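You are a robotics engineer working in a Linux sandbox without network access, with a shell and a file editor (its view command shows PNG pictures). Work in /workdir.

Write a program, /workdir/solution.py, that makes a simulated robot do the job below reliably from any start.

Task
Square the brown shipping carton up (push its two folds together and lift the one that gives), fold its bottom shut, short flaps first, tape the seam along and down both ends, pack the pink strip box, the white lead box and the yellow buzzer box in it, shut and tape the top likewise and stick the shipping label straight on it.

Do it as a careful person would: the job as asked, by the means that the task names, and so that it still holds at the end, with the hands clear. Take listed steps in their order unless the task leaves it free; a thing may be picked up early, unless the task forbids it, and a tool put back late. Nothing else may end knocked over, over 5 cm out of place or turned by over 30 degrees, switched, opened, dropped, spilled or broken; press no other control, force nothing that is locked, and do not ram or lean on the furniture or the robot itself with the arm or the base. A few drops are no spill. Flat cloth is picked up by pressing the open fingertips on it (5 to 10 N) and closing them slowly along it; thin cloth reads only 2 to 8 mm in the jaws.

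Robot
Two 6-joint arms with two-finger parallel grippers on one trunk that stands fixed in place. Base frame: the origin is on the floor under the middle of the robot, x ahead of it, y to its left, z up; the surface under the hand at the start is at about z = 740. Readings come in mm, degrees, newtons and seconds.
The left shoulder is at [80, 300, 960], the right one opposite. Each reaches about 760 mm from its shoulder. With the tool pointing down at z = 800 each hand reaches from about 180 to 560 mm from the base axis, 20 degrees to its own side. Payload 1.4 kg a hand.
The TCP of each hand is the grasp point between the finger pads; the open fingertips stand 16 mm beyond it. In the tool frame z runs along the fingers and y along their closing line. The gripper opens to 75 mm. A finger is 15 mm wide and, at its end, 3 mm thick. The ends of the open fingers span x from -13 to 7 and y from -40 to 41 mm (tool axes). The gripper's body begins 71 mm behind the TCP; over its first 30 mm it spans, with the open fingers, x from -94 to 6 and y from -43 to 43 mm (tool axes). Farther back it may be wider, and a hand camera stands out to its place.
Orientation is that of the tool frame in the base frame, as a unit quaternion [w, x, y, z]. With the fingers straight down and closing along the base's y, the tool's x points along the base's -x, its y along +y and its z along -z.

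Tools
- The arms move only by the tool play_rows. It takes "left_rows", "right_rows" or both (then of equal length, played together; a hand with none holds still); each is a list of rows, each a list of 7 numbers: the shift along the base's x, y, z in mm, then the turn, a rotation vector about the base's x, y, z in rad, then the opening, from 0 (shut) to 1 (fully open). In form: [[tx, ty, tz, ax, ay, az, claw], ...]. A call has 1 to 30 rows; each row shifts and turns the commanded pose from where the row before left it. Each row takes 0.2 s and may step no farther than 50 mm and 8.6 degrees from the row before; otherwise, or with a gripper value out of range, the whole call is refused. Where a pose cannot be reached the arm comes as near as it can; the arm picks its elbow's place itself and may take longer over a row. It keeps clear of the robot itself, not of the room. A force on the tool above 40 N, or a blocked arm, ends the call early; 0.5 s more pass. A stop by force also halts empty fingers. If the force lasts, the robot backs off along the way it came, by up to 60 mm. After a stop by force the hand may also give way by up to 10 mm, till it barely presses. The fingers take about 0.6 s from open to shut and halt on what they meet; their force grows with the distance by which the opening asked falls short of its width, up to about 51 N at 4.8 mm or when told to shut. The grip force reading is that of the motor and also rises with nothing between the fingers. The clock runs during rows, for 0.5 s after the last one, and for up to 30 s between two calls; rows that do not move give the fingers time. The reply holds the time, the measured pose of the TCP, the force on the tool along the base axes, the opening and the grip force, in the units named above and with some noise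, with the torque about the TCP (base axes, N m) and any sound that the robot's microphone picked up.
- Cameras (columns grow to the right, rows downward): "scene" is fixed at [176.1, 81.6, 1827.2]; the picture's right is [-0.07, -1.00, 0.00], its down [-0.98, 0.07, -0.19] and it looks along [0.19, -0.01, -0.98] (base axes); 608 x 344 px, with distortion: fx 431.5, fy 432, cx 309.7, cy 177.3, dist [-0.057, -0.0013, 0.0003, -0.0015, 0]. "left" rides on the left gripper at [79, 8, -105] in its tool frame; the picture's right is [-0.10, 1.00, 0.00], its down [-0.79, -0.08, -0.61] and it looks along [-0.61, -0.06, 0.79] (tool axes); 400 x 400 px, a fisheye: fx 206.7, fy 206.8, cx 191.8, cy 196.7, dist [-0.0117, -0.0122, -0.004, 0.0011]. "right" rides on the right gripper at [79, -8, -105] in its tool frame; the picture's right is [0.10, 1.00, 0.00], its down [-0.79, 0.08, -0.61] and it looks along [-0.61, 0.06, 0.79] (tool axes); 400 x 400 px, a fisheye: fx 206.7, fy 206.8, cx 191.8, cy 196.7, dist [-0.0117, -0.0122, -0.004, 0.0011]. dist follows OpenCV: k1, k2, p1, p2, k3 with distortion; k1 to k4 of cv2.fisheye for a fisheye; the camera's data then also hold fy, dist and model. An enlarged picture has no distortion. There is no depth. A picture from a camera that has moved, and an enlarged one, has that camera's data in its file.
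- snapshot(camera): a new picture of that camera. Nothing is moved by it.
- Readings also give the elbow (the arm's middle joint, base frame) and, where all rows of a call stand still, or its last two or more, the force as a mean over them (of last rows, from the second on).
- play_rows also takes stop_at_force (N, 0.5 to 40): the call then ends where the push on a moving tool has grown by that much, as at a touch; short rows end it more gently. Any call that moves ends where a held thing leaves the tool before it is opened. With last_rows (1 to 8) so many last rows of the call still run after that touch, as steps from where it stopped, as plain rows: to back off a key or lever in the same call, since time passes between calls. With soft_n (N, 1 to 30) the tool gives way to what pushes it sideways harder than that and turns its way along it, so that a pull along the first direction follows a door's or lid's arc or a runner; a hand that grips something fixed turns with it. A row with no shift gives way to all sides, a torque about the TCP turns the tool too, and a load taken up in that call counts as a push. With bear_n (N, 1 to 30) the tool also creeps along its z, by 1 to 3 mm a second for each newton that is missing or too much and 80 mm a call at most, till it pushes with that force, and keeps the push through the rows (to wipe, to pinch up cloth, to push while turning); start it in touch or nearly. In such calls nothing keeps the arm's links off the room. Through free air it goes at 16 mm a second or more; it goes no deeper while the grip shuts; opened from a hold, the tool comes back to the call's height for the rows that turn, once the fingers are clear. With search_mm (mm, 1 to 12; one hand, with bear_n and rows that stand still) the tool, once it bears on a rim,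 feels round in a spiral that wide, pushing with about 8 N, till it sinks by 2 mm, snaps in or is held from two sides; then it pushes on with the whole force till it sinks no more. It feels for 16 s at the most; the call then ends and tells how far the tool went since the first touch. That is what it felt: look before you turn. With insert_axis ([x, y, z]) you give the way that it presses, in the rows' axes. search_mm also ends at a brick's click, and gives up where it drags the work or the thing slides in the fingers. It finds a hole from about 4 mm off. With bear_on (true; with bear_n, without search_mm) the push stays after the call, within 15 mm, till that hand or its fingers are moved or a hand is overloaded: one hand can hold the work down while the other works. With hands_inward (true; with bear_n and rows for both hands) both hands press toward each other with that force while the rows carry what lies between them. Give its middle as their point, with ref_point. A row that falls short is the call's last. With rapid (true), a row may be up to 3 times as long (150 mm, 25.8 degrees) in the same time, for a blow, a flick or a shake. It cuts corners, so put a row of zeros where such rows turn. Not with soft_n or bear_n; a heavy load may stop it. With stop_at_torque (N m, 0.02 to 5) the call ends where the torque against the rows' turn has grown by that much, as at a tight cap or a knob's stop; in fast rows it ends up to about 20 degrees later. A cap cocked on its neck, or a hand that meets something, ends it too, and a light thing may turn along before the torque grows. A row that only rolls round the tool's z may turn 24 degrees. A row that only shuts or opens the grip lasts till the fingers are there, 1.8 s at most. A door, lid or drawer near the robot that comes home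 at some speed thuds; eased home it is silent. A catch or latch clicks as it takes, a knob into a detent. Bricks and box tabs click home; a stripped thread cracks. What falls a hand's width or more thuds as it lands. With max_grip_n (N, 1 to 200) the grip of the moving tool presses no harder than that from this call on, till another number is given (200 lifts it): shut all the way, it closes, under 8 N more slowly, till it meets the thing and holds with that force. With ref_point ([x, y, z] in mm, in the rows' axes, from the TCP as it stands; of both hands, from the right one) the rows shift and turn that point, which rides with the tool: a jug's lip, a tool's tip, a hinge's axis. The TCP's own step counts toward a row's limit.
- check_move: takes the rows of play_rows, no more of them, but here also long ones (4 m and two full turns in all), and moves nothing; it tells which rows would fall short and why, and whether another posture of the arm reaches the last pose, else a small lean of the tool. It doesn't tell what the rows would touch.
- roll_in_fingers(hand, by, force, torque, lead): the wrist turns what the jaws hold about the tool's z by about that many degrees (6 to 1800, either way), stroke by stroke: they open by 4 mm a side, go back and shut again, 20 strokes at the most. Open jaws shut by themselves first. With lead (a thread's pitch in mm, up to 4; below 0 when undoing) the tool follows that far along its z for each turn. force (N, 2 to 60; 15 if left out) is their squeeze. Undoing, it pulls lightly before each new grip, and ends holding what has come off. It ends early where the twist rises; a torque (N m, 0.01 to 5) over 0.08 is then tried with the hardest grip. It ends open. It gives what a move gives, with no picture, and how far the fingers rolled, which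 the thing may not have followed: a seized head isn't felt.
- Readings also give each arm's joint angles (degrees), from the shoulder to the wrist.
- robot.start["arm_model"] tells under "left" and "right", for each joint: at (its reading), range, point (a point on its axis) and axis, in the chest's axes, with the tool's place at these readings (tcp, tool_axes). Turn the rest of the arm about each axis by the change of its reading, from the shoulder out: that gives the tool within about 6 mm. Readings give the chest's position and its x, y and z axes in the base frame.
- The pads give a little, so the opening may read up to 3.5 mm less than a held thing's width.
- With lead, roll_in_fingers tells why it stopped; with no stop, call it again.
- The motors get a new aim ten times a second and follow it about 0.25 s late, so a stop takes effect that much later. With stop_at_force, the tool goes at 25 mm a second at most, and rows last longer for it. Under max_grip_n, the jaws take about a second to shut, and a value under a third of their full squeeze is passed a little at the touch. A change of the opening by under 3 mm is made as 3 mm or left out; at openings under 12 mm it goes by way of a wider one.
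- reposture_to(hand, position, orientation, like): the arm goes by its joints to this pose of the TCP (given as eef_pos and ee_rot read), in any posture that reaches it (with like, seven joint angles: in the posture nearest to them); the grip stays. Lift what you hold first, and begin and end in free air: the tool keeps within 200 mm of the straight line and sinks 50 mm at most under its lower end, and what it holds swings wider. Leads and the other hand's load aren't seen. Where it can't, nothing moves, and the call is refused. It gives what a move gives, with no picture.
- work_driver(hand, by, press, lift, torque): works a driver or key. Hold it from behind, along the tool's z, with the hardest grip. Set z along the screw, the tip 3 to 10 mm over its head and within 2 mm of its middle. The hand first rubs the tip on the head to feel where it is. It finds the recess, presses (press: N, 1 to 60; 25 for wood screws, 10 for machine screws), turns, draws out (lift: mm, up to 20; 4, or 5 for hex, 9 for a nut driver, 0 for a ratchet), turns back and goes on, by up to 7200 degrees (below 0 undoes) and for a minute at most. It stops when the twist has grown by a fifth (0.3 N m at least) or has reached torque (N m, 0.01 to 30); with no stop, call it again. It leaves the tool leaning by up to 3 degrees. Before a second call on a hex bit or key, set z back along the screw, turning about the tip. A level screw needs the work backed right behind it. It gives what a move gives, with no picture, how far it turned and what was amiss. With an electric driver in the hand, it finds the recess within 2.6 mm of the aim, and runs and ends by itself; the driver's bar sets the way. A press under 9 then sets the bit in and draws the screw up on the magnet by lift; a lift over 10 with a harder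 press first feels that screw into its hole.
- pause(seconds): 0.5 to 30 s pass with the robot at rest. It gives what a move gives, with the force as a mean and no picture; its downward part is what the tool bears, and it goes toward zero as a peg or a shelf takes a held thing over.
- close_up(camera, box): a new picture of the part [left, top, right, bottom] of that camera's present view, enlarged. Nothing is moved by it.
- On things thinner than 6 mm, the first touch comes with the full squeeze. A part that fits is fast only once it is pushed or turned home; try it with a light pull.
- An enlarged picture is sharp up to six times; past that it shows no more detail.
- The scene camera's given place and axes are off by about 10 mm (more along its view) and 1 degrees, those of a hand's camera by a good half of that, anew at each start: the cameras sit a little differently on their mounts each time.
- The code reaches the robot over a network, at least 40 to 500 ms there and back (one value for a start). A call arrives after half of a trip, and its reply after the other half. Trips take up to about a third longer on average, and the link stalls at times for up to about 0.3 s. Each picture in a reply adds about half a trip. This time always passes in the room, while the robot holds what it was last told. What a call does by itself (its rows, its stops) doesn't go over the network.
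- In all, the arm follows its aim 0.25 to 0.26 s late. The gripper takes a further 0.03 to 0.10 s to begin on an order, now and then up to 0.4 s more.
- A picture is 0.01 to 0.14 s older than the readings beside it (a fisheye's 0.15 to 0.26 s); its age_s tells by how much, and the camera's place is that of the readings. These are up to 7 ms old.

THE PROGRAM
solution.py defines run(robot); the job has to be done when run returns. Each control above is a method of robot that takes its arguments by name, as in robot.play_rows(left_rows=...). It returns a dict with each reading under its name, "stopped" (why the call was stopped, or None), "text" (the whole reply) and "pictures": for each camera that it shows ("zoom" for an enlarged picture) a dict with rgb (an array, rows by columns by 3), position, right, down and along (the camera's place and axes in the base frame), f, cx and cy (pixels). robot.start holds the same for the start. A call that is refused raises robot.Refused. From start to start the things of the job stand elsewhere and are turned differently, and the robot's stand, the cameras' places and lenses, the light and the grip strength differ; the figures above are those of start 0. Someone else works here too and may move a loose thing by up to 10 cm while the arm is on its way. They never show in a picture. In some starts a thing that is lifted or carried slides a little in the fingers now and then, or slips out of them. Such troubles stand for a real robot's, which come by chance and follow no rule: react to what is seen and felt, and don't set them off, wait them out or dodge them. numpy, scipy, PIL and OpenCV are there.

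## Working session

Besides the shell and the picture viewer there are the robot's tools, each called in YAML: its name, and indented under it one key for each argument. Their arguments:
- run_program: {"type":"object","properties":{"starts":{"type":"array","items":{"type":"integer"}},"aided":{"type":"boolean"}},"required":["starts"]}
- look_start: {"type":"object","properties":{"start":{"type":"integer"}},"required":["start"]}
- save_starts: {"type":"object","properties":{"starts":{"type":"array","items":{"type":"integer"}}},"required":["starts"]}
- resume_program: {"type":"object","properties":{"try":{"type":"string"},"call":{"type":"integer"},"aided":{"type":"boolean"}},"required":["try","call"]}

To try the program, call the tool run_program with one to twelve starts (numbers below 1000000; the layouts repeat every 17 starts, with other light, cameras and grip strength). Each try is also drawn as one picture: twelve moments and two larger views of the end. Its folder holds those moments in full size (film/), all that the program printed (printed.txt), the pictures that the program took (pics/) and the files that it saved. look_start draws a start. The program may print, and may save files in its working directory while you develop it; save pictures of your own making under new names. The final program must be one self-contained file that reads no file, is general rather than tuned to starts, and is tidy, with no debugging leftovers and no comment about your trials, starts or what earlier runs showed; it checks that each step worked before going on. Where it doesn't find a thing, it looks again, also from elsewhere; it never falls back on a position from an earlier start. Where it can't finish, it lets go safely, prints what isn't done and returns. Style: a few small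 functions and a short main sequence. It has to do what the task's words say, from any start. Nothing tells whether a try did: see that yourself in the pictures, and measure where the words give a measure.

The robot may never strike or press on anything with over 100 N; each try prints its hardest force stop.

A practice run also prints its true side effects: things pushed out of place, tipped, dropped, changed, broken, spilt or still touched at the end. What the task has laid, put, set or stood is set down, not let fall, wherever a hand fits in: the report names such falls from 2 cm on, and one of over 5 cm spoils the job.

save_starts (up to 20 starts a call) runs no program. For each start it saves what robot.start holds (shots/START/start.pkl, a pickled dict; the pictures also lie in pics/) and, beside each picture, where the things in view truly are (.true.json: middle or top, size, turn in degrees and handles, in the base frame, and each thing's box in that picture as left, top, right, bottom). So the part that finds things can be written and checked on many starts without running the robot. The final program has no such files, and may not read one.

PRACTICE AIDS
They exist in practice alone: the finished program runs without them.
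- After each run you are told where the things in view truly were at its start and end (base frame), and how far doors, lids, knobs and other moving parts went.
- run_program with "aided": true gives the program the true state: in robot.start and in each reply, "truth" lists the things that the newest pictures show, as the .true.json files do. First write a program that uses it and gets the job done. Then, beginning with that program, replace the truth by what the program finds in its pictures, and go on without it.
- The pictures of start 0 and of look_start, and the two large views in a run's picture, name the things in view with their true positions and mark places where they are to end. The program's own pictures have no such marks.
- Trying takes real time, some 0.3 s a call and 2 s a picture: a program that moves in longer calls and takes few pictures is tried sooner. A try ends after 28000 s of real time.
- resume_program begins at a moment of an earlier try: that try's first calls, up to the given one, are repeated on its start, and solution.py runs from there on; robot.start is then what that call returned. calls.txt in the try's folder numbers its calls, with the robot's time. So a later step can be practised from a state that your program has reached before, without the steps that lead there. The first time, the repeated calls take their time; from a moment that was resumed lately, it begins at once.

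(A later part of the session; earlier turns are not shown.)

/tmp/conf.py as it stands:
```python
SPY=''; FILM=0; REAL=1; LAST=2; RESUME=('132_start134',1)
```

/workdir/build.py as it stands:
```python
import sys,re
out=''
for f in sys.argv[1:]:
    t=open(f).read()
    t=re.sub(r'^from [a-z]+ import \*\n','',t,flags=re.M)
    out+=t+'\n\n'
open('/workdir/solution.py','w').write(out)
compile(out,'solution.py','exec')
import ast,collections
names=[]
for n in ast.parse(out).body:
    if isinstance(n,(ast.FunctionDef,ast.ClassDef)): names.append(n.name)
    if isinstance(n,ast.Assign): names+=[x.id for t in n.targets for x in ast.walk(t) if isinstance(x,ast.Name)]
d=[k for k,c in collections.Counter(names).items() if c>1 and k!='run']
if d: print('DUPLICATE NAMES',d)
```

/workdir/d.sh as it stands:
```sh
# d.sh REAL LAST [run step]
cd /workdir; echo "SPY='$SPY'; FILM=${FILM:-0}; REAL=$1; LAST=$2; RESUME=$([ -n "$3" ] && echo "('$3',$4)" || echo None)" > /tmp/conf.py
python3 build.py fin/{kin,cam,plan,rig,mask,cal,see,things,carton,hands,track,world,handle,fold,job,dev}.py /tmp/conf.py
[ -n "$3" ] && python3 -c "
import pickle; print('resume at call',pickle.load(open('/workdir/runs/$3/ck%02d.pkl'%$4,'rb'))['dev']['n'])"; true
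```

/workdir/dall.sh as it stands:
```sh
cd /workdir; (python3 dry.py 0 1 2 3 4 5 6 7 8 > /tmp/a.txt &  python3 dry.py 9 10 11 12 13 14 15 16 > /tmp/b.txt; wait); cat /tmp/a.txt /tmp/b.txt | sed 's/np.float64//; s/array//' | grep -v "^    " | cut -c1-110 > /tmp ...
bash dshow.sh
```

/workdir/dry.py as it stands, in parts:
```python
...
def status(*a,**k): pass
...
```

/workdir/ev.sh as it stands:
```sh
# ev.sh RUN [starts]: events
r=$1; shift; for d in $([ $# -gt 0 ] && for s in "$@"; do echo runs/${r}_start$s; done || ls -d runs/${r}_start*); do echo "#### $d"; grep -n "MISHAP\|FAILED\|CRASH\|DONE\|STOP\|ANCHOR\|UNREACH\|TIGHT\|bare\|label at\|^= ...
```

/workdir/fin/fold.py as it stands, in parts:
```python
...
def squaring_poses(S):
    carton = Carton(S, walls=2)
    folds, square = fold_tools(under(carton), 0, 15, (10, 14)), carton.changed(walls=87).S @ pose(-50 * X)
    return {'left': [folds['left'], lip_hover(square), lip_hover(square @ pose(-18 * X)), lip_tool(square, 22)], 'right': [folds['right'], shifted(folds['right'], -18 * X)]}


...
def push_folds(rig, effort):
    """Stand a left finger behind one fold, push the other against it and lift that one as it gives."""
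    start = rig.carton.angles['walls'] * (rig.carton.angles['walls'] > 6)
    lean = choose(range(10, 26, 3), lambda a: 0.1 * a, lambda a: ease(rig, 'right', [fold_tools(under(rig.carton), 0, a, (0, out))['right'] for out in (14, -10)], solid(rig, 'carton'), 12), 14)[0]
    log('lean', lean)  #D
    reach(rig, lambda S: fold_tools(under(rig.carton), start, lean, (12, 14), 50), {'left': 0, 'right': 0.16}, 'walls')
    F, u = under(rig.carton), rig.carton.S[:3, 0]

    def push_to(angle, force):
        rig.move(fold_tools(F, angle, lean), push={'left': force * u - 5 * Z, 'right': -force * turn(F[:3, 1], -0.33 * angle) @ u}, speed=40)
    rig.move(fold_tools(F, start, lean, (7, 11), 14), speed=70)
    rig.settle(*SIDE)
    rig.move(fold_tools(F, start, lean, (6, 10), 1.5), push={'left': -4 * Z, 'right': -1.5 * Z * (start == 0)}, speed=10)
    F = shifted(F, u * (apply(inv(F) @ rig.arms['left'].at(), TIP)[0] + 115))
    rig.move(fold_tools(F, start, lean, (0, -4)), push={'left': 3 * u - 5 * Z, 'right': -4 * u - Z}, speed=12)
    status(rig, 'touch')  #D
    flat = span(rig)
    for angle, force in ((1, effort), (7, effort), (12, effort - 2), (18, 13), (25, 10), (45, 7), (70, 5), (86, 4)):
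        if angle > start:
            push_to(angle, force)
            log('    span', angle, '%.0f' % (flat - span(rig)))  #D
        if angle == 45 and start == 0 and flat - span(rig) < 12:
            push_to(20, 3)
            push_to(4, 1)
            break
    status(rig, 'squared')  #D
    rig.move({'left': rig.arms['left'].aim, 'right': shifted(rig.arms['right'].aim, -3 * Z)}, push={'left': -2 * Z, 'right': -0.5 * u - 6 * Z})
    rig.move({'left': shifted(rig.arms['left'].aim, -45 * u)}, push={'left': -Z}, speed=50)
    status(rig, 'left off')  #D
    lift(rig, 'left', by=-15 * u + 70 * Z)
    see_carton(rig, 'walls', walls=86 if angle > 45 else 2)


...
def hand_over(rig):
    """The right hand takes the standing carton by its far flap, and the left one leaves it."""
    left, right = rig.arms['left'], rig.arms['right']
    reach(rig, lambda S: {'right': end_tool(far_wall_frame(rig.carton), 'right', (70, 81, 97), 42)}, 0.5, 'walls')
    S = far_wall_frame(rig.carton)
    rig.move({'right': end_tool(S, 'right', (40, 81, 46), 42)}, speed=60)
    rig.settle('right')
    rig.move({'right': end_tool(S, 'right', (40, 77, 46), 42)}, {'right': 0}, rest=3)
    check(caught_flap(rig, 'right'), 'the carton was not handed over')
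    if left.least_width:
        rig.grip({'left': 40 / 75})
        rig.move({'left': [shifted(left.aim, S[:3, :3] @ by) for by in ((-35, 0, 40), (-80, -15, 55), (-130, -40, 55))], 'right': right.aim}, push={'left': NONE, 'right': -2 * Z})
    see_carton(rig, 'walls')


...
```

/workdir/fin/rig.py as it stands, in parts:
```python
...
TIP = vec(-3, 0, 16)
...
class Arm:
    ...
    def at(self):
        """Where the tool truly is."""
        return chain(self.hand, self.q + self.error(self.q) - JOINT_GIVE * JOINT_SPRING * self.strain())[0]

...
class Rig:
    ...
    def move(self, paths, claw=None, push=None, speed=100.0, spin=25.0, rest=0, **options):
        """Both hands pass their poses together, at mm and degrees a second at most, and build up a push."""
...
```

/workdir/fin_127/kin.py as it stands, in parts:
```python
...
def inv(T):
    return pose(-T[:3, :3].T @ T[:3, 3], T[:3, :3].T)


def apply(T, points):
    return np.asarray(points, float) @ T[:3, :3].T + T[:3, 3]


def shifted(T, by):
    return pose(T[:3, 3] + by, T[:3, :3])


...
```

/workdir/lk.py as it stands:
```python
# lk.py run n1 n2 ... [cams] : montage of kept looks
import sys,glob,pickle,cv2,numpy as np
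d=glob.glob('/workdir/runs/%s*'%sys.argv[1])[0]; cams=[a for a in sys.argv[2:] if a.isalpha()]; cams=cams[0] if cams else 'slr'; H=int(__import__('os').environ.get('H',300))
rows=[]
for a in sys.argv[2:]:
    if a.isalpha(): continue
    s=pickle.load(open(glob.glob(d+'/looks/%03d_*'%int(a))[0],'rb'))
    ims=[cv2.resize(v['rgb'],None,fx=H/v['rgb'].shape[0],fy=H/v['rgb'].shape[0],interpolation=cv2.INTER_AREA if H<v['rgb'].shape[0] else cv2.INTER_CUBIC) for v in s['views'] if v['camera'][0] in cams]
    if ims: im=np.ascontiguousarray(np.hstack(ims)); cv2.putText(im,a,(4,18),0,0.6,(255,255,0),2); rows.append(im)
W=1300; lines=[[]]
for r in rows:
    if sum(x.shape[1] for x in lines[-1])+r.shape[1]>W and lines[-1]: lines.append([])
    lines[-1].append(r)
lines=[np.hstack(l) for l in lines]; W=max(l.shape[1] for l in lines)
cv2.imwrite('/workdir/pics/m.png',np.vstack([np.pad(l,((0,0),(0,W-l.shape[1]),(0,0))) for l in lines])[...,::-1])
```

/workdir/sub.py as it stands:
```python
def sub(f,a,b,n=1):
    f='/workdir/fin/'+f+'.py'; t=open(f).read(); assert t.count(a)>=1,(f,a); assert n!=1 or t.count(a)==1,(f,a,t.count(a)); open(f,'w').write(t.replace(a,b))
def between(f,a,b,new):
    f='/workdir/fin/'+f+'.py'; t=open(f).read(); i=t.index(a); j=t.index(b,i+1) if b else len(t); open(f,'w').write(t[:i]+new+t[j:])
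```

```bash
cd /workdir && grep -v "score\| gun \| label \| yellow \| pink \| white \|arrived\|grip t" runs/137_start134/log.txt | cut -c1-160 | head -60
```

```text
== 1 erect call 88 t103
     to (240, 370, 60) 10
     to (360, 475, 180) 10
site (-60, 0, 0) worth 3
   #6 t165 slr [263.8 -30.3 744.4] yaw -30.1 tip 0 w=0 n=0 f=0 l=0 r=0 fit 0.27 | off [ 1.  -0.1] 0.5  tip 0
   drawn t176 l at [334.1  68.1 767.2] err [10.4 -1.4  0.4] 2.9deg F [-1.   1.9  6.1] w 0.0
   drawn t176 r at [ 374.2 -128.6  768.6] err [ -8.2 -14.4   1.8] 4.1deg F [0.4 0.5 7.7] w 0.0
   #7 t179 slr [290.8 -29.5 745.8] yaw -6.6 tip 0 w=1 n=0 f=0 l=0 r=0 fit 0.32 | off [0.8 0.1] -0.1  tip 0
   #8 t185 slr [290.2 -29.4 745. ] yaw -6.6 tip 0 w=1 n=0 f=0 l=0 r=0 fit 0.29 | off [0.2 0.1] -0.0  tip 0
   drawn t194 l at [314.9  69.  767.4] err [-11.6   7.7   0.6] 3.0deg F [-3.1  1.9  8. ] w 0.0
   drawn t194 r at [ 347.7 -128.1  768.6] err [2.2 2.8 1.8] 0.7deg F [-1.1  1.5  7.8] w 0.0
   #9 t197 slr [285.6 -31.8 744.5] yaw 6.9 tip 0 w=0 n=0 f=0 l=0 r=0 fit 0.30 | off [ 0.7 -0.3] 0.1  tip 0
lean 22
   #10 t205 slr [284.2 -31.3 747.8] yaw 6.7 tip 0 w=3 n=0 f=0 l=0 r=0 fit 0.29 | off [-0.6  0.3] -0.2  tip 0
   touch t214 l at [275.3 177.9 754.8] err [-7.2 -0.4 -0.3] 1.5deg F [-2.4  1.3  7.5] w 0.0
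   touch t214 r at [ 322.8 -238.6  759.4] err [  0.3 -23.    5. ] 4.5deg F [ -6.7 -21.8  26.3] w 12.6
    span 1 26
    span 7 26
    span 12 28
    span 18 32
    span 25 37
    span 45 63
    span 70 101
    span 86 129
   squared t226 l at [278.9 173.5 754.7] err [-3.6 -4.8 -0.4] 2.5deg F [-1.1  1.3  3.6] w 0.0
   squared t226 r at [305.2 -73.2 907.3] err [-4.1  2.6 -0. ] 0.9deg F [ 1.6 -2.2 -0.9] w 11.9
   left off t229 l at [279.1 220.2 755.6] err [ 1.9 -2.7  0.5] 1.1deg F [-1.8 -1.8  1.6] w 0.0
   left off t229 r at [309.4 -76.4 901.8] err [ 0.1 -0.6 -2.5] 1.1deg F [-0.1 -2.2  8.7] w 12.2
   #11 t232 slr [279.   49.1 818.9] yaw 7.0 tip 0 w=88 n=0 f=0 l=0 r=0 fit 0.35 | off [2.1 0.3] 0.2  tip 0
site (-10, 0, 0) worth 10
   #12 t244 slr [279.1  49.2 818.9] yaw 7.0 tip 0 w=87 n=0 f=0 l=0 r=0 fit 0.33 | off [2.1 0.2] 0.2  tip 0
   flap t250 l at [302.1 102.2 975. ] err [ 0.9  3.4 -0.8] 1.2deg F [ 0.2 -0.1 -4.3] w 2.6
   stood t263 l at [453.1   8.4 973.5] err [ 1.1 -1.6  0.5] 0.4deg F [ 5.1 -2.7  2.3] w 2.6
   #13 t265 slr [394.9  12.8 918. ] yaw -0.7 tip 0 w=50 n=0 f=0 l=0 r=0 fit 0.30 | off [3.6 2.7] -0.4  tip 2
== 2 fold_bottom_short_flaps call 236 t265
   #14 t272 slr [393.9  12.4 918. ] yaw -0.7 tip 0 w=51 n=0 f=0 l=0 r=0 fit 0.38 | off [3.6 2.3] -0.5  tip 2
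   flap t278 r at [451.2 -85.8 974. ] err [-1.8  2.7  0.2] 1.0deg F [5.7 0.7 1.9] w 2.6
   #15 t283 slr [392.7  13.5 918. ] yaw -0.6 tip 0 w=50 n=0 f=0 l=0 r=0 fit 0.35 | off [2.1 2.4] -0.6  tip 2
site (-10, 0, 0) worth 10
   #16 t298 slr [375.7 -43.  918. ] yaw -0.6 tip 0 w=92 n=0 f=0 l=0 r=0 fit 0.34 | off [ 1.3 -0.9] -0.2  tip 0
site (-10, 0, 0) worth 10
   #17 t304 slr [375.3 -42.4 918. ] yaw -0.4 tip 0 w=92 n=0 f=0 l=1 r=0 fit 0.38 | off [ 1.  -0.6] 0.1  tip 0
    short by -2
   short t316 l at [378.5  32.5 908.1] err [ 2.7 -0.6  7.3] 1.4deg F [ 1.3 -1.3  3.5] w 0.0
   #18 t320 slr [366.3 -36.  918. ] yaw -1.0 tip 0 w=87 n=0 f=0 l=58 r=0 fit 0.45 | off [ 1.1 -0.7] -0.5  tip 0
   #19 t326 slr [366.4 -35.6 918. ] yaw -1.2 tip 0 w=87 n=0 f=1 l=58 r=0 fit 0.38 | off [ 1.2 -0.3] -0.7  tip 0
   flap t330 l at [446.6  67.3 973.7] err [-1.   0.5 -1.2] 0.8deg F [4.3 0.1 0.6] w 2.7
   #20 t339 slr [365.9 -34.  918. ] yaw -2.1 tip 0 w=87 n=0 f=1 l=58 r=1 fit 0.33 | off [1.4 0.3] -1.6  tip 0
    short by -2
   short t351 r at [ 361.8 -106.4  898.5] err [-1.2  3.9 -2.4] 1.1deg F [-0.7  2.3  3.9] w 0.0
   #21 t355 slr [363.2 -33.1 918. ] yaw -1.5 tip 0 w=88 n=0 f=1 l=58 r=66 fit 0.43 | off [1.7 1.1] -0.8  tip 0
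DONE t355
call 315
```

```bash
cd /workdir && grep "touch t.* r at" runs/13[02]_*/log.txt | grep -v 134 | cut -c6-140; grep "push_folds" runs/137_start134/trace.txt | head -12 | sed 's/| l q.*| r/| r/' | cut -c1-200
```

```text
130_start102/log.txt:   touch t183 r at [ 414.7 -179.2  759.6] err [-3.8  3.8  4. ] 0.9deg F [ 3.4 -3.4  1.7] w 11.9
130_start104/log.txt:   touch t272 r at [ 425.  -233.9  758.7] err [-4.1  3.8  3. ] 1.7deg F [ 3.9 -6.2  1.8] w 11.8
130_start105/log.txt:   touch t249 r at [ 430.5 -236.   758.4] err [-0.4 -0.9  2.8] 0.6deg F [ 3.9 -3.8  1.1] w 12.1
130_start106/log.txt:   touch t324 r at [ 318.4 -255.3  760. ] err [-3.9  4.   4.3] 0.6deg F [ 1.  -3.9  2.9] w 11.8
130_start107/log.txt:   touch t280 r at [ 405.1 -239.   758.1] err [-3.6  3.4  2.4] 1.9deg F [ 4.2 -5.   0.6] w 12.1
130_start109/log.txt:   touch t304 r at [ 317.4 -260.4  759.3] err [-5.1 -0.8  3.7] 0.8deg F [ 1.1 -6.   3.2] w 11.7
130_start110/log.txt:   touch t268 r at [ 409.6 -229.1  758.8] err [-0.5 -3.2  3.2] 0.4deg F [ 5.1 -5.8  2.8] w 11.8
130_start111/log.txt:   touch t239 r at [ 311.6 -257.2  755. ] err [-9.7  4.3 -0.7] 1.8deg F [ 0.4 -4.3 -1.7] w 11.8
130_start115/log.txt:   touch t277 r at [ 381.9 -244.   757.8] err [-3.9 -1.5  2.1] 0.6deg F [ 3.6 -6.8  2.6] w 11.7
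130_start116/log.txt:   touch t273 r at [ 414.7 -241.4  756. ] err [-2.8  1.7  0.3] 1.0deg F [ 4.6 -4.9  1.7] w 11.8
130_start117/log.txt:   touch t223 r at [ 306.1 -242.1  760.1] err [ -1.  -22.9   4.4] 5.3deg F [ -3.6 -19.4  22.4] w 12.6
130_start118/log.txt:   touch t386 r at [ 400.5 -233.1  757.8] err [-4.8  2.7  2.1] 1.4deg F [ 2.7 -6.   1.6] w 11.9
132_start119/log.txt:   touch t191 r at [ 388.2 -184.9  759.5] err [-2.5  4.4  3.8] 0.7deg F [ 2.2 -4.   2.6] w 11.8
132_start120/log.txt:   touch t245 r at [ 371.2 -235.9  757.4] err [-3.7 -0.4  1.7] 0.8deg F [ 2.6 -6.7  3.3] w 12.0
132_start121/log.txt:   touch t270 r at [ 424.1 -235.5  758.3] err [-5.1  3.9  2.6] 1.0deg F [ 3.4 -3.9  2.4] w 11.8
132_start123/log.txt:   touch t311 r at [ 324.1 -258.6  758.6] err [-5.4  2.9  2.9] 0.9deg F [ 0.5 -4.1  1.4] w 11.6
132_start125/log.txt:   touch t346 r at [ 398.9 -227.4  757.2] err [-5.2  4.8  1.5] 1.5deg F [ 3.5 -3.6  0.2] w 11.8
132_start128/log.txt:   touch t228 r at [ 315.4 -256.8  755.4] err [-8.   5.2 -0.3] 1.8deg F [ 2.3 -4.1 -0.9] w 11.9
132_start129/log.txt:   touch t194 r at [ 402.3 -233.3  755. ] err [-7.1  2.  -0.7] 1.9deg F [ 3.4 -5.7  0.1] w 11.8
132_start130/log.txt:   touch t346 r at [ 343.5 -280.1  757.5] err [-7.4  2.   1.8] 1.4deg F [ 1.8 -6.6  2.7] w 11.8
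132_start131/log.txt:   touch t314 r at [ 397.5 -227.2  756.9] err [-5.9  5.5  1.2] 1.8deg F [ 3.6 -4.4 -1. ] w 11.8
132_start133/log.txt:   touch t248 r at [ 416.6 -241.4  756.9] err [-2.8  1.   1.2] 1.0deg F [ 5.  -6.   2.2] w 11.8
132_start136/log.txt:   touch t200 r at [ 410.7 -180.6  759.2] err [-3.9  4.6  3.5] 1.0deg F [ 5.2 -4.9  2.5] w 11.8
183 t202.0 1 settle<reach<push_folds | r q [ -7.7  12.8 142.    7.1  34.1  -0.9] trail [-0.2 -1.2 -0.9 -0.4  1.  -0.4] F [ 0.1  0.5 -2.6 -4.   9.   3. ] w 12.1 g 0 
184 t202.9 1 settle<reach<push_folds | r q [ -7.7  12.7 141.5   8.2  32.7  -0.2] trail [-0.2 -1.1 -0.7  0.8 -0.8  0.8] F [-0.3  0.3 -3.   2.  -8.   3. ] w 12.1 g 0 
185 t203.7 1 settle<reach<push_folds | r q [ -7.8  12.8 141.8   8.5  32.4   0.6] trail [-0.1  0.8  0.6  0.9 -0.5  0.4] F [-0.4  0.4  2.1 -2.  -3.   5. ] w 12.1 g 0 
190 t206.9 3 move<push_folds<square_up | r q [ -7.   20.8 145.   -1.4  32.    1.4] trail [ 0.4  0.9  0.5 -1.9 -0.6  0.4] F [ 0.7 -1.7  1.5  5.   5.   2. ] w 12.1 g 0 
191 t207.7 1 settle<push_folds<square_up | r q [ -6.9  20.9 144.6  -3.8  32.1   1.4] trail [ 0.3  0.8 -0.6 -0.8  0.8 -0.6] F [-2.  -0.7  2.6 -4.  10.   0. ] w 12.1 g 0 
192 t208.5 1 settle<push_folds<square_up | r q [ -6.9  20.9 144.6  -3.4  32.1   1.3] trail [ 0.3 -0.9 -0.6  1.2  1.  -0.7] F [-0.8  0.5 -1.9 -9.  -4.  -5. ] w 12.1 g 0 
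193 t209.3 1 settle<push_folds<square_up | r q [ -6.9  20.8 144.6  -2.6  32.2   1.3] trail [ 0.3 -1.1 -0.6  1.2  1.1 -0.7] F [ 0.3 -0.8 -2.6 -4.  -3.  -4. ] w 12.1 g 0 
194 t211.4 7 move<push_folds<square_up | r q [ -7.   22.8 145.2  -5.3  32.3   1.5] trail [ 0.6  2.3  0.8 -1.5 -0.3  0.1] F [ -1.6  -4.7  12.8 -15.    6.    6. ] w 11.9 g 0 
195 t214.0 10 move<push_folds<square_up | r q [ -4.4  21.  147.   -7.4  27.9   5.9] trail [ 4.   3.3  1.1 -3.3  5.1  2.6] F [ -6.7 -21.8  26.3 -38.   11.   10. ] w 12.6 g 2 
196 t215.6 5 move<push_to<push_folds | r q [ -2.2  21.8 146.7  -7.6  31.9   5.9] trail [ 3.7  0.9  0.5  3.2 19.9  4. ] F [  0.1 -17.7   0.9 -44.   -1.   -6. ] w 10.5 g 0 
197 t216.6 2 move<push_to<push_folds | r q [ -2.2  19.8 145.9  -4.3  32.1   5.9] trail [ 3.5 -0.8  0.6  4.4 19.9  4.3] F [  2.1 -17.7  -2.5 -46.   -2.   -9. ] w 10.4 g 0 
198 t217.7 2 move<push_to<push_folds | r q [ -2.2  16.6 145.2  -0.2  32.8   5.9] trail [ 3.8 -0.3 -0.1  4.4 17.4  3.7] F [  1.2 -17.3  -0.6 -41.  -11.   -5. ] w 10.5 g 0 
```

```bash
cd /workdir && for r in 132_start123 132_start128 130_start117 132_start133; do echo $r; grep "settle<push_folds\|move<push_folds" runs/$r/trace.txt | head -6 | tail -3 | sed 's/| l q.*| r/| r/' | cut -c1-170; done; grep -h "^cal \[" runs/132_start1{23,28,33,34}/log.txt runs/130_start117/log.txt runs/126_start66/log.txt| cut -c1-220
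```

```text
132_start123
204 t308.1 7 move<push_folds<square_up | r q [-12.1  30.9 127.5  21.8  31.3 -18.5] trail [ 0.2  1.6  0.9 -1.6 -1.2  0.5] F [-0.6 -1.6  7.4  0.   1.   5. ] w 11.9 g 0 
205 t310.9 10 move<push_folds<square_up | r q [ -7.5  29.5 130.7  17.9  31.9 -13. ] trail [ 0.9  0.   0.8 -0.5  2.1  1.3] F [ 0.5 -4.1  1.4 -4.  -5.   4. ] w 11.6 g 0 
214 t326.2 2 move<push_folds<square_up | r q [ 15.2   5.3 127.6  29.   37.7  16.8] trail [ 0.1  1.4  1.5  0.1 -4.  -0.6] F [-0.4 -1.8  7.5 13.   4.   6. ] w 12.2 g 2 
132_start128
169 t222.6 1 settle<push_folds<square_up | l q [-17.8  27.2 135.6   3.1 -32.1 -22. ] trail [-0.3 -1.   0.7 -0.8 -0.7 -0.7] F [ 2.8 -0.3 -1.4  6.   0.   0. ] w 0.0 g 45 
170 t224.7 7 move<push_folds<square_up | r q [-16.5  29.9 130.3  25.5  30.3 -15.3] trail [ 0.3  1.3  0.5 -1.5 -0.9  0.4] F [-1.1 -1.7  4.8  0.  -4.  -1. ] w 11.9 g 0 
171 t227.5 11 move<push_folds<square_up | r q [-11.4  29.1 133.2  21.5  31.4  -9.5] trail [ 0.6 -0.8  0.6 -0.1  1.7  0.9] F [ 2.3 -4.1 -0.9 -1.   1.   5. ] w 11.9 g 0 
130_start117
172 t223.1 11 move<push_folds<square_up | r q [ -4.   22.9 140.7   8.   25.7   5.4] trail [ 3.2  2.7  1.4 -4.4  6.6  2.5] F [ -3.6 -19.4  22.4 -34.    2.   19. ] w 12.6 g
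181 t236.7 2 move<push_folds<square_up | r q [ 22.4   3.2 131.   18.7  31.5  37.3] trail [ 0.   1.8  2.3  1.5 -4.1 -0.7] F [ 0.2 -2.1  9.3 12.   8.   3. ] w 12.2 g 2 
182 t238.3 5 move<push_folds<square_up | l q [  1.3  33.1 130.   17.1 -32.2   2.5] trail [ 0.5  1.  -0.8  0.9  1.2  1.3] F [-2.3 -2.   1.8 -4.  -2.   1. ] w 0.0 g 41 
132_start133
198 t248.4 11 move<push_folds<square_up | r q [ -0.1  44.3 100.6  31.   31.3  -8.3] trail [ 1.4 -0.7  1.6 -0.6  2.2  1.4] F [ 5.  -6.   2.2 -1.   4.   8. ] w 11.8 g 0 
207 t261.5 2 move<push_folds<square_up | r q [ 17.2  23.7 102.6  38.5  39.8  14.4] trail [ 0.   1.4  1.1 -0.2 -3.6 -0.6] F [ 0.  -1.3  6.9 10.   7.   2. ] w 12.2 g 2 
208 t263.1 5 move<push_folds<square_up | l q [  0.5  30.4 138.2   4.3 -34.2 -21.1] trail [ 0.7 -1.6  0.8  1.3  0.1  1.4] F [ 2.8 -0.2 -2.5 -1.   0.   1. ] w 0.0 g 42 
cal [-1.29 -0.93  0.08 -2.9   1.15 -2.15 -3.55 -0.84  3.45 -0.44  0.1   0.19 -1.03 -0.61 -0.17 -0.24  0.1   2.22 -3.06  8.86  4.98  0.14 -0.2   0.07 10.25 -3.78 -1.64 -0.06  1.09 -0.99]
cal [  3.42  -0.18  -0.22   0.86  -1.03  -0.13   1.98   4.23  10.41  -0.31   0.35   0.28   2.53  -0.63  -0.04  -6.14   0.78   0.62  -6.34   2.55  -6.05   0.42  -0.03   0.24  16.37   4.64 -12.55  -0.01  -0.79   2.49]
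cal [ -2.91  -0.7   -0.3   -3.24   0.24   1.22   0.95   4.93  -4.54   0.55  -0.03  -0.13  -3.03  -0.16   0.13   2.8    0.84  -5.75  -0.5    2.55  10.49  -0.21  -0.2   -0.43  15.86   3.29 -16.64   0.05  -0.    -2.76]
cal [  2.02  -0.32  -0.13   1.63  -3.62   0.35  -4.09  -2.52  -5.     0.13   0.38   0.45   0.88  -0.9    0.14  -0.73   0.2   -2.62   3.66   2.78  19.41  -0.34  -0.19  -0.51  11.96  -1.58 -18.21  -1.06   0.9    1.13]
cal [  2.04  -0.57  -0.23   1.82  -3.63   0.76  -0.33   3.89   0.25   0.23   0.04   0.1    0.85  -1.01  -0.07  -0.62   0.16  -2.47  -1.61   3.93 -12.43   0.23   0.76   0.56   4.88  -2.5   13.59  -0.97  -0.37   1.27]
cal [ 1.99 -0.41 -0.21  1.68 -3.62  0.79 -5.34 -0.21  4.34 -0.38  0.39  0.68  0.89 -0.96  0.02 -0.71  0.17 -2.97 -1.66  1.54  5.13  0.27  0.48  0.54  4.84 -1.6  -4.09  0.18 -0.23  0.11]
```

```bash
cd /workdir && python3 - <<'E'
from sub import *
sub('fold',"""    status(rig, 'touch')  #D
""","""    status(rig, 'touch')  #D
    if (right.at() - right.aim)[:3, 3] @ u > 10:
        rig.move({'right': shifted(right.aim, 7 * Z)}, speed=10)
        status(rig, 'unstuck')  #D
""")
sub('fold',"""    start = rig.carton.angles['walls'] * (rig.carton.angles['walls'] > 6)
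""","""    left, right = rig.arms['left'], rig.arms['right']
    start = rig.carton.angles['walls'] * (rig.carton.angles['walls'] > 6)
""")
sub('fold',"apply(inv(F) @ rig.arms['left'].at(), TIP)","apply(inv(F) @ left.at(), TIP)")
sub('fold',"{'left': rig.arms['left'].aim, 'right': shifted(rig.arms['right'].aim, -3 * Z)}","{'left': left.aim, 'right': shifted(right.aim, -3 * Z)}")
sub('fold',"{'left': shifted(rig.arms['left'].aim, -45 * u)}","{'left': shifted(left.aim, -45 * u)}")
sub('fold',"0, 15, (10, 14))","0, 13, (10, 14))")
E
bash dall.sh | grep -o "FAIL[^;]*\|UNREACH[^;]*\|TIGHT[^;]*\|Error.*"; awk '/####/{printf "\n%s %s: ",$2,$3} /= erect/{e=1;next} /= fold_bottom/{e=0} e&&/^site|^lean/{printf "%s; ",$0}' /tmp/all.txt | cut -c1-55 | grep -v "lean 10"; echo; bash d.sh 1 1 132_start134 1; H=330 python3 lk.py 132_start129 $(ls runs/132_start129/looks | grep "label.pkl\|label_up" | tail -2 | cut -c1-3 | sed 's/^0*//') sr;  awk '/== 11 /,0' runs/132_start129/log.txt | grep -v "dab\|score" | cut -c1-200 | head -24
```

```text
layout 0: site (10, 20, 14) worth 9; lean 16; site (-10
layout 1: site (-30, 0, 7) worth 9; lean 16; site (-10,
layout 11: site (-30, -60, 0) worth 10; lean 13; site (
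layout 15: site (-60, 0, 0) worth 1; lean 22; site (-10

resume at call 88
== 11 stick_label call 880 t1072
label grip (0, 30) 10
site (0, 0, 0) worth 10
shy 0
   #79 t1081 slr [390.1 -76.5 843. ] yaw 42.6 tip 0 w=93 n=90 f=90 l=89 r=89 fit 0.29 | off [2.6 0.7] -0.8  tip 0
   slid t1091 l at [450.8 134.1 824.5] err [-14.6   1.2  -1.1] 3.8deg F [-5.1  8.   3.2] w 56.3
   slid t1091 r at [ 353.  -103.7  829. ] err [ 23.9 -12.4   3.4] 7.2deg F [  0.7 -10.3   5. ] w 56.3
   #80 t1094 slr [405.1  13.9 843. ] yaw 1.8 tip 0 w=93 n=90 f=90 l=89 r=89 fit 0.27 | off [ 1.9 -0.8] -0.5  tip 0
   #81 t1107 label [ 697. -252.] -1 err [-1.2  1.5] 0.8 ['s', 'r']
STOP stopped in row 1 (right hand): the force on the tool passed its limit at 40 N (the readings are from after the stop); the commanded pose is now the measured one [] []
     label up (array([277., 231.,  48.]), 'yaw', np.float64(-4.650063424676617), 'tilt', 38) w 0.1
   #83 t1122 slr [404.2  14.8 843. ] yaw 2.5 tip 0 w=93 n=90 f=90 l=89 r=89 fit 0.29 | off [0.9 0.1] 0.2  tip 0
     label over (array([-20., -25.,  80.]), 'yaw', np.float64(87.63883506799748), 'tilt', 45) w 0.1
camera left (-140, 15, 0, 230) 10 0.97
    skew -0.3 clear 0.97 strong 15.9
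     label laid (array([-12., -34.,  12.]), 'yaw', np.float64(89.63883506799748), 'tilt', 0) w 0.1
     label end (array([ -9., -34.,   2.]), 'yaw', np.float64(90.63883506799748), 'tilt', 0) w 75.0
camera left (-80, 62, 0, 230) 10 0.99
camera right (100, 62, 0, 230) 10 0.99
   #88 t1206 slr [410.1  12.4 843. ] yaw 3.9 tip 0 w=93 n=90 f=90 l=89 r=89 fit 0.32 | off [0.7 0.2] -0.0  tip 0
    label on top 0.74
    label at (array([-13.7, -39.2]), np.float64(179.14803595645603))
== 12 withdraw call 994 t1206
DONE t1214
```

View /workdir/pics/m.png

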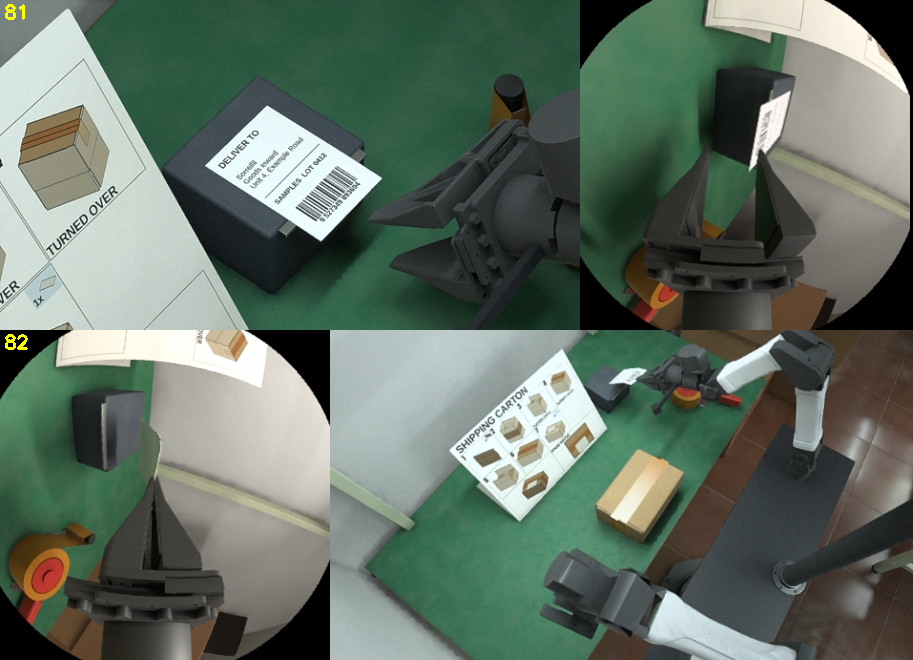

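```bash
cd /workdir && bash d.sh 1 99
```

```text
(no output)
```

run_program:
  starts: [137,151,153,147,168,154,139,143,145,149,150,152]
  aided: true

```text
start 137: the program ran to its end; ended at 1472 s after 1068 calls; force stops 0; side effects: none; picture: runs/138_start137/film.png
truly, at the start (base frame, mm): pink strip box middle [407.0, 228.0, 758.0], turned -69.0 degrees; brown shipping carton inside top [370.0, 24.0, 818.0], turned -85.0 degrees; white lead box middle [397.0, 392.0, 759.0], turned -108.0 degrees; yellow buzzer box middle [522.0, 283.0, 757.0], turned -89.0 degrees; shipping label middle [536.0, -283.0, 815.0], turned -85.0 degrees; brown shipping carton back bottom flap middle [338.0, -129.0, 751.0], turned to 0.0 degrees (shut 90.0, open 0.0); brown shipping carton front bottom flap middle [326.0, 21.0, 742.0], turned to 0.0 degrees (shut 90.0, open 0.0); brown shipping carton left bottom flap middle [327.0, 56.0, 748.0], turned to 0.0 degrees (shut 90.0, open 0.0); brown shipping carton left wall middle [412.0, 63.0, 748.0], turned to 2.0 degrees (shut 90.0, open 0.0); brown shipping carton back wall middle [426.0, -122.0, 751.0], turned to 178.0 degrees (shut 90.0, open 0.0); brown shipping carton left top flap middle [496.0, 69.0, 748.0], turned to 0.0 degrees (shut 90.0, open 0.0); brown shipping carton front top flap middle [503.0, 35.0, 742.0], turned to 0.0 degrees (shut 90.0, open 0.0); brown shipping carton back top flap middle [515.0, -115.0, 751.0], turned to 0.0 degrees (shut 90.0, open 0.0); label feeder middle [562.0, -281.0, 777.0], turned -85.0 degrees
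truly, at the end (base frame, mm): brown shipping carton middle [486.0, 28.0, 792.0], turned -83.0 degrees; shipping label middle [379.0, 13.0, 845.0], turned 7.0 degrees; brown shipping carton left top flap middle [402.0, 89.0, 839.0], turned to 89.7 degrees (shut 90.0, open 0.0); brown shipping carton left wall middle [396.0, 126.0, 792.0], turned to 87.4 degrees (shut 90.0, open 0.0); brown shipping carton right top flap middle [418.0, -58.0, 839.0], turned to 89.7 degrees (shut 90.0, open 0.0); brown shipping carton right wall middle [425.0, -95.0, 792.0], turned to 87.4 degrees (shut 90.0, open 0.0); label feeder middle [562.0, -281.0, 777.0], turned -85.0 degrees; red tape gun middle [539.0, -467.0, 769.0], turned 0.0 degrees; brown shipping carton back top flap middle [372.0, 7.0, 843.0], turned to 89.9 degrees (shut 90.0, open 0.0); brown shipping carton front top flap middle [448.0, 24.0, 843.0], turned to 90.0 degrees (shut 90.0, open 0.0); brown shipping carton back wall middle [335.0, 2.0, 792.0], turned to 92.6 degrees (shut 90.0, open 0.0)
truly, parts that move: brown shipping carton back bottom flap turns from 90 (shut) to 0 (open) degrees: 0 at the start, -7.3 to 90.3 on the way, 90 at the end; brown shipping carton front bottom flap turns from 90 (shut) to 0 (open) degrees: 0 at the start, -1 to 90.3 on the way, 90 at the end; brown shipping carton left bottom flap turns from 90 (shut) to 0 (open) degrees: 0 at the start, 0 to 115.9 on the way, 89.7 at the end; brown shipping carton left wall turns from 90 (shut) to 0 (open) degrees: 2 at the start, 2 to 117.7 on the way, 87.4 at the end; brown shipping carton back wall turns from 90 (shut) to 0 (open) degrees: 178 at the start, 62.3 to 178 on the way, 92.6 at the end; brown shipping carton left top flap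 turns from 90 (shut) to 0 (open) degrees: 0 at the start, -1.8 to 126.2 on the way, 89.7 at the end; brown shipping carton front top flap turns from 90 (shut) to 0 (open) degrees: 0 at the start, -4.7 to 90.3 on the way, 90 at the end; brown shipping carton back top flap turns from 90 (shut) to 0 (open) degrees: 0 at the start, -2.7 to 90.3 on the way, 89.9 at the end

start 151: the simulator could not run this start; take another

start 153: the simulator could not run this start; take another

start 147: the simulator could not run this start; take another

start 168: the simulator could not run this start; take another

start 154: the simulator could not run this start; take another

start 139: the program ran to its end; ended at 1541 s after 1014 calls; force stops 0; side effects: none; picture: runs/138_start139/film.png
truly, at the start (base frame, mm): brown shipping carton middle [473.0, 3.0, 742.0], turned -68.0 degrees; pink strip box middle [478.0, 205.0, 758.0], turned -170.0 degrees; brown shipping carton inside top [432.0, -14.0, 818.0], turned -68.0 degrees; white lead box middle [465.0, 385.0, 759.0], turned 92.0 degrees; yellow buzzer box middle [602.0, 216.0, 757.0], turned -68.0 degrees; shipping label middle [712.0, -279.0, 815.0], turned -95.0 degrees; brown shipping carton left bottom flap middle [381.0, 3.0, 748.0], turned to 0.0 degrees (shut 90.0, open 0.0); brown shipping carton left wall middle [460.0, 36.0, 748.0], turned to 2.0 degrees (shut 90.0, open 0.0); brown shipping carton front bottom flap middle [391.0, -31.0, 742.0], turned to 0.0 degrees (shut 90.0, open 0.0); brown shipping carton left top flap middle [538.0, 68.0, 748.0], turned to 0.0 degrees (shut 90.0, open 0.0); brown shipping carton back bottom flap middle [449.0, -169.0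, 751.0], turned to 0.0 degrees (shut 90.0, open 0.0); brown shipping carton front top flap middle [555.0, 37.0, 742.0], turned to 0.0 degrees (shut 90.0, open 0.0); brown shipping carton back wall middle [531.0, -135.0, 751.0], turned to 178.0 degrees (shut 90.0, open 0.0); brown shipping carton back top flap middle [613.0, -101.0, 751.0], turned to 0.0 degrees (shut 90.0, open 0.0)
truly, at the end (base frame, mm): brown shipping carton middle [502.0, 34.0, 792.0], turned -84.0 degrees; shipping label middle [393.0, 23.0, 845.0], turned 7.0 degrees; brown shipping carton left top flap middle [419.0, 95.0, 839.0], turned to 89.7 degrees (shut 90.0, open 0.0); brown shipping carton left wall middle [413.0, 133.0, 792.0], turned to 87.4 degrees (shut 90.0, open 0.0); brown shipping carton right top flap middle [432.0, -51.0, 839.0], turned to 89.7 degrees (shut 90.0, open 0.0); brown shipping carton right wall middle [438.0, -89.0, 792.0], turned to 87.4 degrees (shut 90.0, open 0.0); red tape gun middle [555.0, -470.0, 769.0], turned 10.0 degrees; brown shipping carton back top flap middle [388.0, 14.0, 843.0], turned to 90.0 degrees (shut 90.0, open 0.0); brown shipping carton front top flap middle [464.0, 29.0, 843.0], turned to 90.0 degrees (shut 90.0, open 0.0); brown shipping carton back wall middle [350.0, 10.0, 792.0], turned to 92.6 degrees (shut 90.0, open 0.0)
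truly, parts that move: brown shipping carton left bottom flap turns from 90 (shut) to 0 (open) degrees: 0 at the start, 0 to 90 on the way, 89.7 at the end; brown shipping carton left wall turns from 90 (shut) to 0 (open) degrees: 2 at the start, 2 to 117.2 on the way, 87.4 at the end; brown shipping carton front bottom flap turns from 90 (shut) to 0 (open) degrees: 0 at the start, -2.9 to 90.3 on the way, 90 at the end; brown shipping carton left top flap turns from 90 (shut) to 0 (open) degrees: 0 at the start, -2.2 to 122.8 on the way, 89.7 at the end; brown shipping carton back bottom flap turns from 90 (shut) to 0 (open) degrees: 0 at the start, -3.3 to 90.3 on the way, 90 at the end; brown shipping carton front top flap turns from 90 (shut) to 0 (open) degrees: 0 at the start, -6.7 to 90.3 on the way, 90 at the end; brown shipping carton back wall turns from 90 (shut) to 0 (open) degrees: 178 at the start, 62.8 to 178 on the way, 92.6 at the end; brown shipping carton back top flap turns from 90 (shut) to 0 (open) degrees: 0 at the start, -4.3 to 90.3 on the way, 90 at the end

start 143: the program ran to its end; ended at 1694 s after 1195 calls; force stops 0; side effects: none; picture: runs/138_start143/film.png
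truly, at the start (base frame, mm): pink strip box middle [428.0, 331.0, 758.0], turned -49.0 degrees; brown shipping carton inside top [259.0, 68.0, 818.0], turned -70.0 degrees; white lead box middle [260.0, 283.0, 759.0], turned -154.0 degrees; yellow buzzer box middle [570.0, -63.0, 757.0], turned -151.0 degrees; shipping label middle [524.0, -335.0, 815.0], turned -85.0 degrees; brown shipping carton left top flap middle [368.0, 146.0, 748.0], turned to 0.0 degrees (shut 90.0, open 0.0); brown shipping carton left wall middle [288.0, 116.0, 748.0], turned to 2.0 degrees (shut 90.0, open 0.0); brown shipping carton front top flap middle [384.0, 114.0, 742.0], turned to 0.0 degrees (shut 90.0, open 0.0); red tape gun middle [381.0, -492.0, 769.0], turned 3.0 degrees; brown shipping carton left bottom flap middle [209.0, 87.0, 748.0], turned to 0.0 degrees (shut 90.0, open 0.0); brown shipping carton front bottom flap middle [217.0, 53.0, 742.0], turned to 0.0 degrees (shut 90.0, open 0.0); brown shipping carton back top flap middle [436.0, -26.0, 751.0], turned to 0.0 degrees (shut 90.0, open 0.0); brown shipping carton back wall middle [353.0, -57.0, 751.0], turned to 178.0 degrees (shut 90.0, open 0.0); label feeder middle [550.0, -333.0, 777.0], turned -85.0 degrees; brown shipping carton back bottom flap middle [269.0, -88.0, 751.0], turned to 0.0 degrees (shut 90.0, open 0.0); brown shipping carton right bottom flap middle [285.0, -119.0, 744.0], turned to -0.0 degrees (shut 90.0, open 0.0)
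truly, at the end (base frame, mm): brown shipping carton middle [487.0, 20.0, 792.0], turned -86.0 degrees; shipping label middle [384.0, 15.0, 845.0], turned 3.0 degrees; red tape gun middle [382.0, -493.0, 769.0], turned 2.0 degrees; brown shipping carton left top flap middle [406.0, 85.0, 839.0], turned to 89.7 degrees (shut 90.0, open 0.0); brown shipping carton left wall middle [402.0, 123.0, 792.0], turned to 87.4 degrees (shut 90.0, open 0.0); label feeder middle [550.0, -333.0, 777.0], turned -85.0 degrees; brown shipping carton right top flap middle [414.0, -62.0, 839.0], turned to 89.7 degrees (shut 90.0, open 0.0); brown shipping carton right wall middle [418.0, -100.0, 792.0], turned to 87.4 degrees (shut 90.0, open 0.0); brown shipping carton back top flap middle [372.0, 6.0, 843.0], turned to 90.0 degrees (shut 90.0, open 0.0); brown shipping carton front top flap middle [448.0, 18.0, 843.0], turned to 90.0 degrees (shut 90.0, open 0.0); brown shipping carton back wall middle [334.0, 3.0, 792.0], turned to 92.6 degrees (shut 90.0, open 0.0)
truly, parts that move: brown shipping carton left top flap turns from 90 (shut) to 0 (open) degrees: 0 at the start, -0.5 to 127.3 on the way, 89.7 at the end; brown shipping carton left wall turns from 90 (shut) to 0 (open) degrees: 2 at the start, 2 to 119.9 on the way, 87.4 at the end; brown shipping carton front top flap turns from 90 (shut) to 0 (open) degrees: 0 at the start, -7.4 to 90.3 on the way, 90 at the end; brown shipping carton left bottom flap turns from 90 (shut) to 0 (open) degrees: 0 at the start, 0 to 121.4 on the way, 89.7 at the end; brown shipping carton front bottom flap turns from 90 (shut) to 0 (open) degrees: 0 at the start, -1.5 to 90.3 on the way, 90 at the end; brown shipping carton back top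 flap turns from 90 (shut) to 0 (open) degrees: 0 at the start, -1.5 to 90.3 on the way, 90 at the end; brown shipping carton back wall turns from 90 (shut) to 0 (open) degrees: 178 at the start, 60.1 to 178 on the way, 92.6 at the end; brown shipping carton back bottom flap turns from 90 (shut) to 0 (open) degrees: 0 at the start, -7.1 to 90.3 on the way, 90 at the end

start 145: the program ran to its end; ended at 1505 s after 1069 calls; force stops 0; side effects: none; picture: runs/138_start145/film.png
truly, at the start (base frame, mm): brown shipping carton middle [339.0, -27.0, 742.0], turned -94.0 degrees; pink strip box middle [303.0, 176.0, 758.0], turned -9.0 degrees; brown shipping carton inside top [295.0, -24.0, 818.0], turned -94.0 degrees; white lead box middle [240.0, 327.0, 759.0], turned -108.0 degrees; yellow buzzer box middle [400.0, 366.0, 757.0], turned 80.0 degrees; shipping label middle [544.0, -361.0, 815.0], turned -96.0 degrees; red tape gun middle [331.0, -492.0, 769.0], turned 25.0 degrees; brown shipping carton left wall middle [342.0, 8.0, 748.0], turned to 2.0 degrees (shut 90.0, open 0.0); brown shipping carton left bottom flap middle [257.0, 14.0, 748.0], turned to 0.0 degrees (shut 90.0, open 0.0); brown shipping carton right wall middle [327.0, -212.0, 744.0], turned to 2.0 degrees (shut 90.0, open 0.0); brown shipping carton right bottom flap middle [242.0, -206.0, 744.0], turned to -0.0 degrees (shut 90.0, open 0.0); brown shipping carton left top flap middle [427.0, 2.0, 748.0], turned to 0.0 degrees (shut 90.0, open 0.0); brown shipping carton right top flap middle [412.0, -218.0, 744.0], turned to -0.0 degrees (shut 90.0, open 0.0); brown shipping carton back wall middle [329.0, -177.0, 751.0], turned to 178.0 degrees (shut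 90.0, open 0.0); brown shipping carton front bottom flap middle [251.0, -21.0, 742.0], turned to 0.0 degrees (shut 90.0, open 0.0); brown shipping carton back bottom flap middle [241.0, -171.0, 751.0], turned to 0.0 degrees (shut 90.0, open 0.0)
truly, at the end (base frame, mm): brown shipping carton middle [455.0, -13.0, 792.0], turned -89.0 degrees; shipping label middle [340.0, -16.0, 845.0], turned 1.0 degrees; red tape gun middle [333.0, -489.0, 769.0], turned 26.0 degrees; brown shipping carton left top flap middle [379.0, 55.0, 839.0], turned to 89.8 degrees (shut 90.0, open 0.0); brown shipping carton left wall middle [376.0, 94.0, 792.0], turned to 87.5 degrees (shut 90.0, open 0.0); brown shipping carton right top flap middle [379.0, -92.0, 839.0], turned to 89.8 degrees (shut 90.0, open 0.0); brown shipping carton right wall middle [381.0, -130.0, 792.0], turned to 87.5 degrees (shut 90.0, open 0.0); label feeder middle [570.0, -364.0, 777.0], turned -96.0 degrees; brown shipping carton back top flap middle [340.0, -22.0, 843.0], turned to 90.1 degrees (shut 90.0, open 0.0); brown shipping carton front top flap middle [417.0, -14.0, 843.0], turned to 90.1 degrees (shut 90.0, open 0.0); brown shipping carton right bottom flap middle [379.0, -92.0, 745.0], turned to 89.7 degrees (shut 90.0, open 0.0); brown shipping carton back wall middle [302.0, -23.0, 792.0], turned to 92.5 degrees (shut 90.0, open 0.0)
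truly, parts that move: brown shipping carton left wall turns from 90 (shut) to 0 (open) degrees: 2 at the start, 2 to 115.7 on the way, 87.5 at the end; brown shipping carton left bottom flap turns from 90 (shut) to 0 (open) degrees: 0 at the start, 0 to 90 on the way, 89.7 at the end; brown shipping carton right wall turns from 90 (shut) to 0 (open) degrees: 2 at the start, 2 to 115.7 on the way, 87.5 at the end; brown shipping carton right bottom flap turns from 90 (shut) to 0 (open) degrees: -0 at the start, -0 to 117.9 on the way, 89.7 at the end; brown shipping carton left top flap turns from 90 (shut) to 0 (open) degrees: 0 at the start, -1.1 to 127.5 on the way, 89.8 at the end; brown shipping carton right top flap turns from 90 (shut) to 0 (open) degrees: -0 at the start, -0 to 122.7 on the way, 89.8 at the end; brown shipping carton back wall turns from 90 (shut) to 0 (open) degrees: 178 at the start, 64.3 to 178 on the way, 92.5 at the end; brown shipping carton front bottom flap turns from 90 (shut) to 0 (open) degrees: 0 at the start, -5.1 to 90.3 on the way, 90 at the end

start 149: the simulator could not run this start; take another

start 150: the simulator could not run this start; take another

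start 152: the simulator could not run this start; take another
```

```bash
cd /workdir; df -h /workdir /tmp | cat; free -m | head -2; du -sh runs; ls -d runs/138_*; for s in 151 153 149; do ls runs/138_start$s 2>/dev/null | tr '\n' ' '; tail -2 runs/138_start$s/log.txt 2>/dev/null | cut -c1-150; done; bash ev.sh 138
```

```text
Filesystem      Size  Used Avail Use% Mounted on
/dev/vda        252G   60G   22G  74% /
/dev/vda        252G   60G   22G  74% /
               total        used        free      shared  buff/cache   available
Mem:            3984         404        2709          13        1147        3580
58G	runs
runs/138_start137
runs/138_start139
runs/138_start143
runs/138_start145
runs/138_start147
runs/138_start149
runs/138_start150
runs/138_start151
runs/138_start152
runs/138_start153
runs/138_start154
runs/138_start168
ck00.pkl log.txt pics printed.txt solution.py trace.txt     ink -19.5
    gun score 1.94
ck00.pkl log.txt pics printed.txt solution.py trace.txt     gun score 1.95
    label score 2.55
ck00.pkl log.txt pics printed.txt solution.py trace.txt     flat score 1.58
    ink -19.1
#### runs/138_start137
[11] 294:    label at (([ -2.6, -30.9]), (179.27821272999708))
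[12] 296:DONE t1472
#### runs/138_start139
[11] 293:    label at (([ -4.3, -30.8]), (-178.19301061281115))
[12] 295:DONE t1541
#### runs/138_start143
[1] 38:STOP  [('right', '7', '15.0')] []
[1] 98:MISHAP an arm cannot get any farther call 211 
[1] 99:ANCHOR right False [ 0.4  0.5  0.7 -0.6 -0.5  1.1] time: 268.5
[11] 393:    label at (([ -3.8, -24.8]), (178.88309412747094))
[12] 395:DONE t1694
#### runs/138_start145
[3] 103:MISHAP the long flaps did not fold call 370 
[9] 255:STOP row 8 (right hand): the held thing left the tool [] []
[11] 295:STOP row 3 (right hand): the held thing left the tool [] []
[11] 319:    label at (([ -0.6, -37. ]), (-179.5400150859417))
[12] 321:DONE t1505
#### runs/138_start147
#### runs/138_start149
#### runs/138_start150
#### runs/138_start151
#### runs/138_start152
#### runs/138_start153
#### runs/138_start154
#### runs/138_start168
```

```bash
cd /workdir && dmesg 2>/dev/null | tail -8 | cut -c1-200; for s in 147 149 150 151 152 153 154 168; do echo $s $(stat -c %y runs/138_start$s/log.txt | cut -c12-19) $(wc -l < runs/138_start$s/log.txt) $(cat runs/138_start$s/printed.txt | tail -2 | cut -c1-150) $(tail -1 runs/138_start$s/log.txt | cut -c1-60); done; du -sh runs/138_start137/* | sort -h | tail -3; cat /sys/fs/cgroup/memory.max /sys/fs/cgroup/memory.events 2>/dev/null
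```

```text
147 08:08:22 6 gun score 2.04
149 08:00:20 5 ink -19.1
150 08:08:29 9 pink score 4.37 -0.48
151 08:00:21 6 gun score 1.94
152 08:08:30 8 yellow score 4.30
153 08:00:18 7 label score 2.55
154 08:00:22 5 ink -32.9
168 08:08:25 5 ink -21.6
2.8M	runs/138_start137/film
62M	runs/138_start137/pics
548M	runs/138_start137/looks
```

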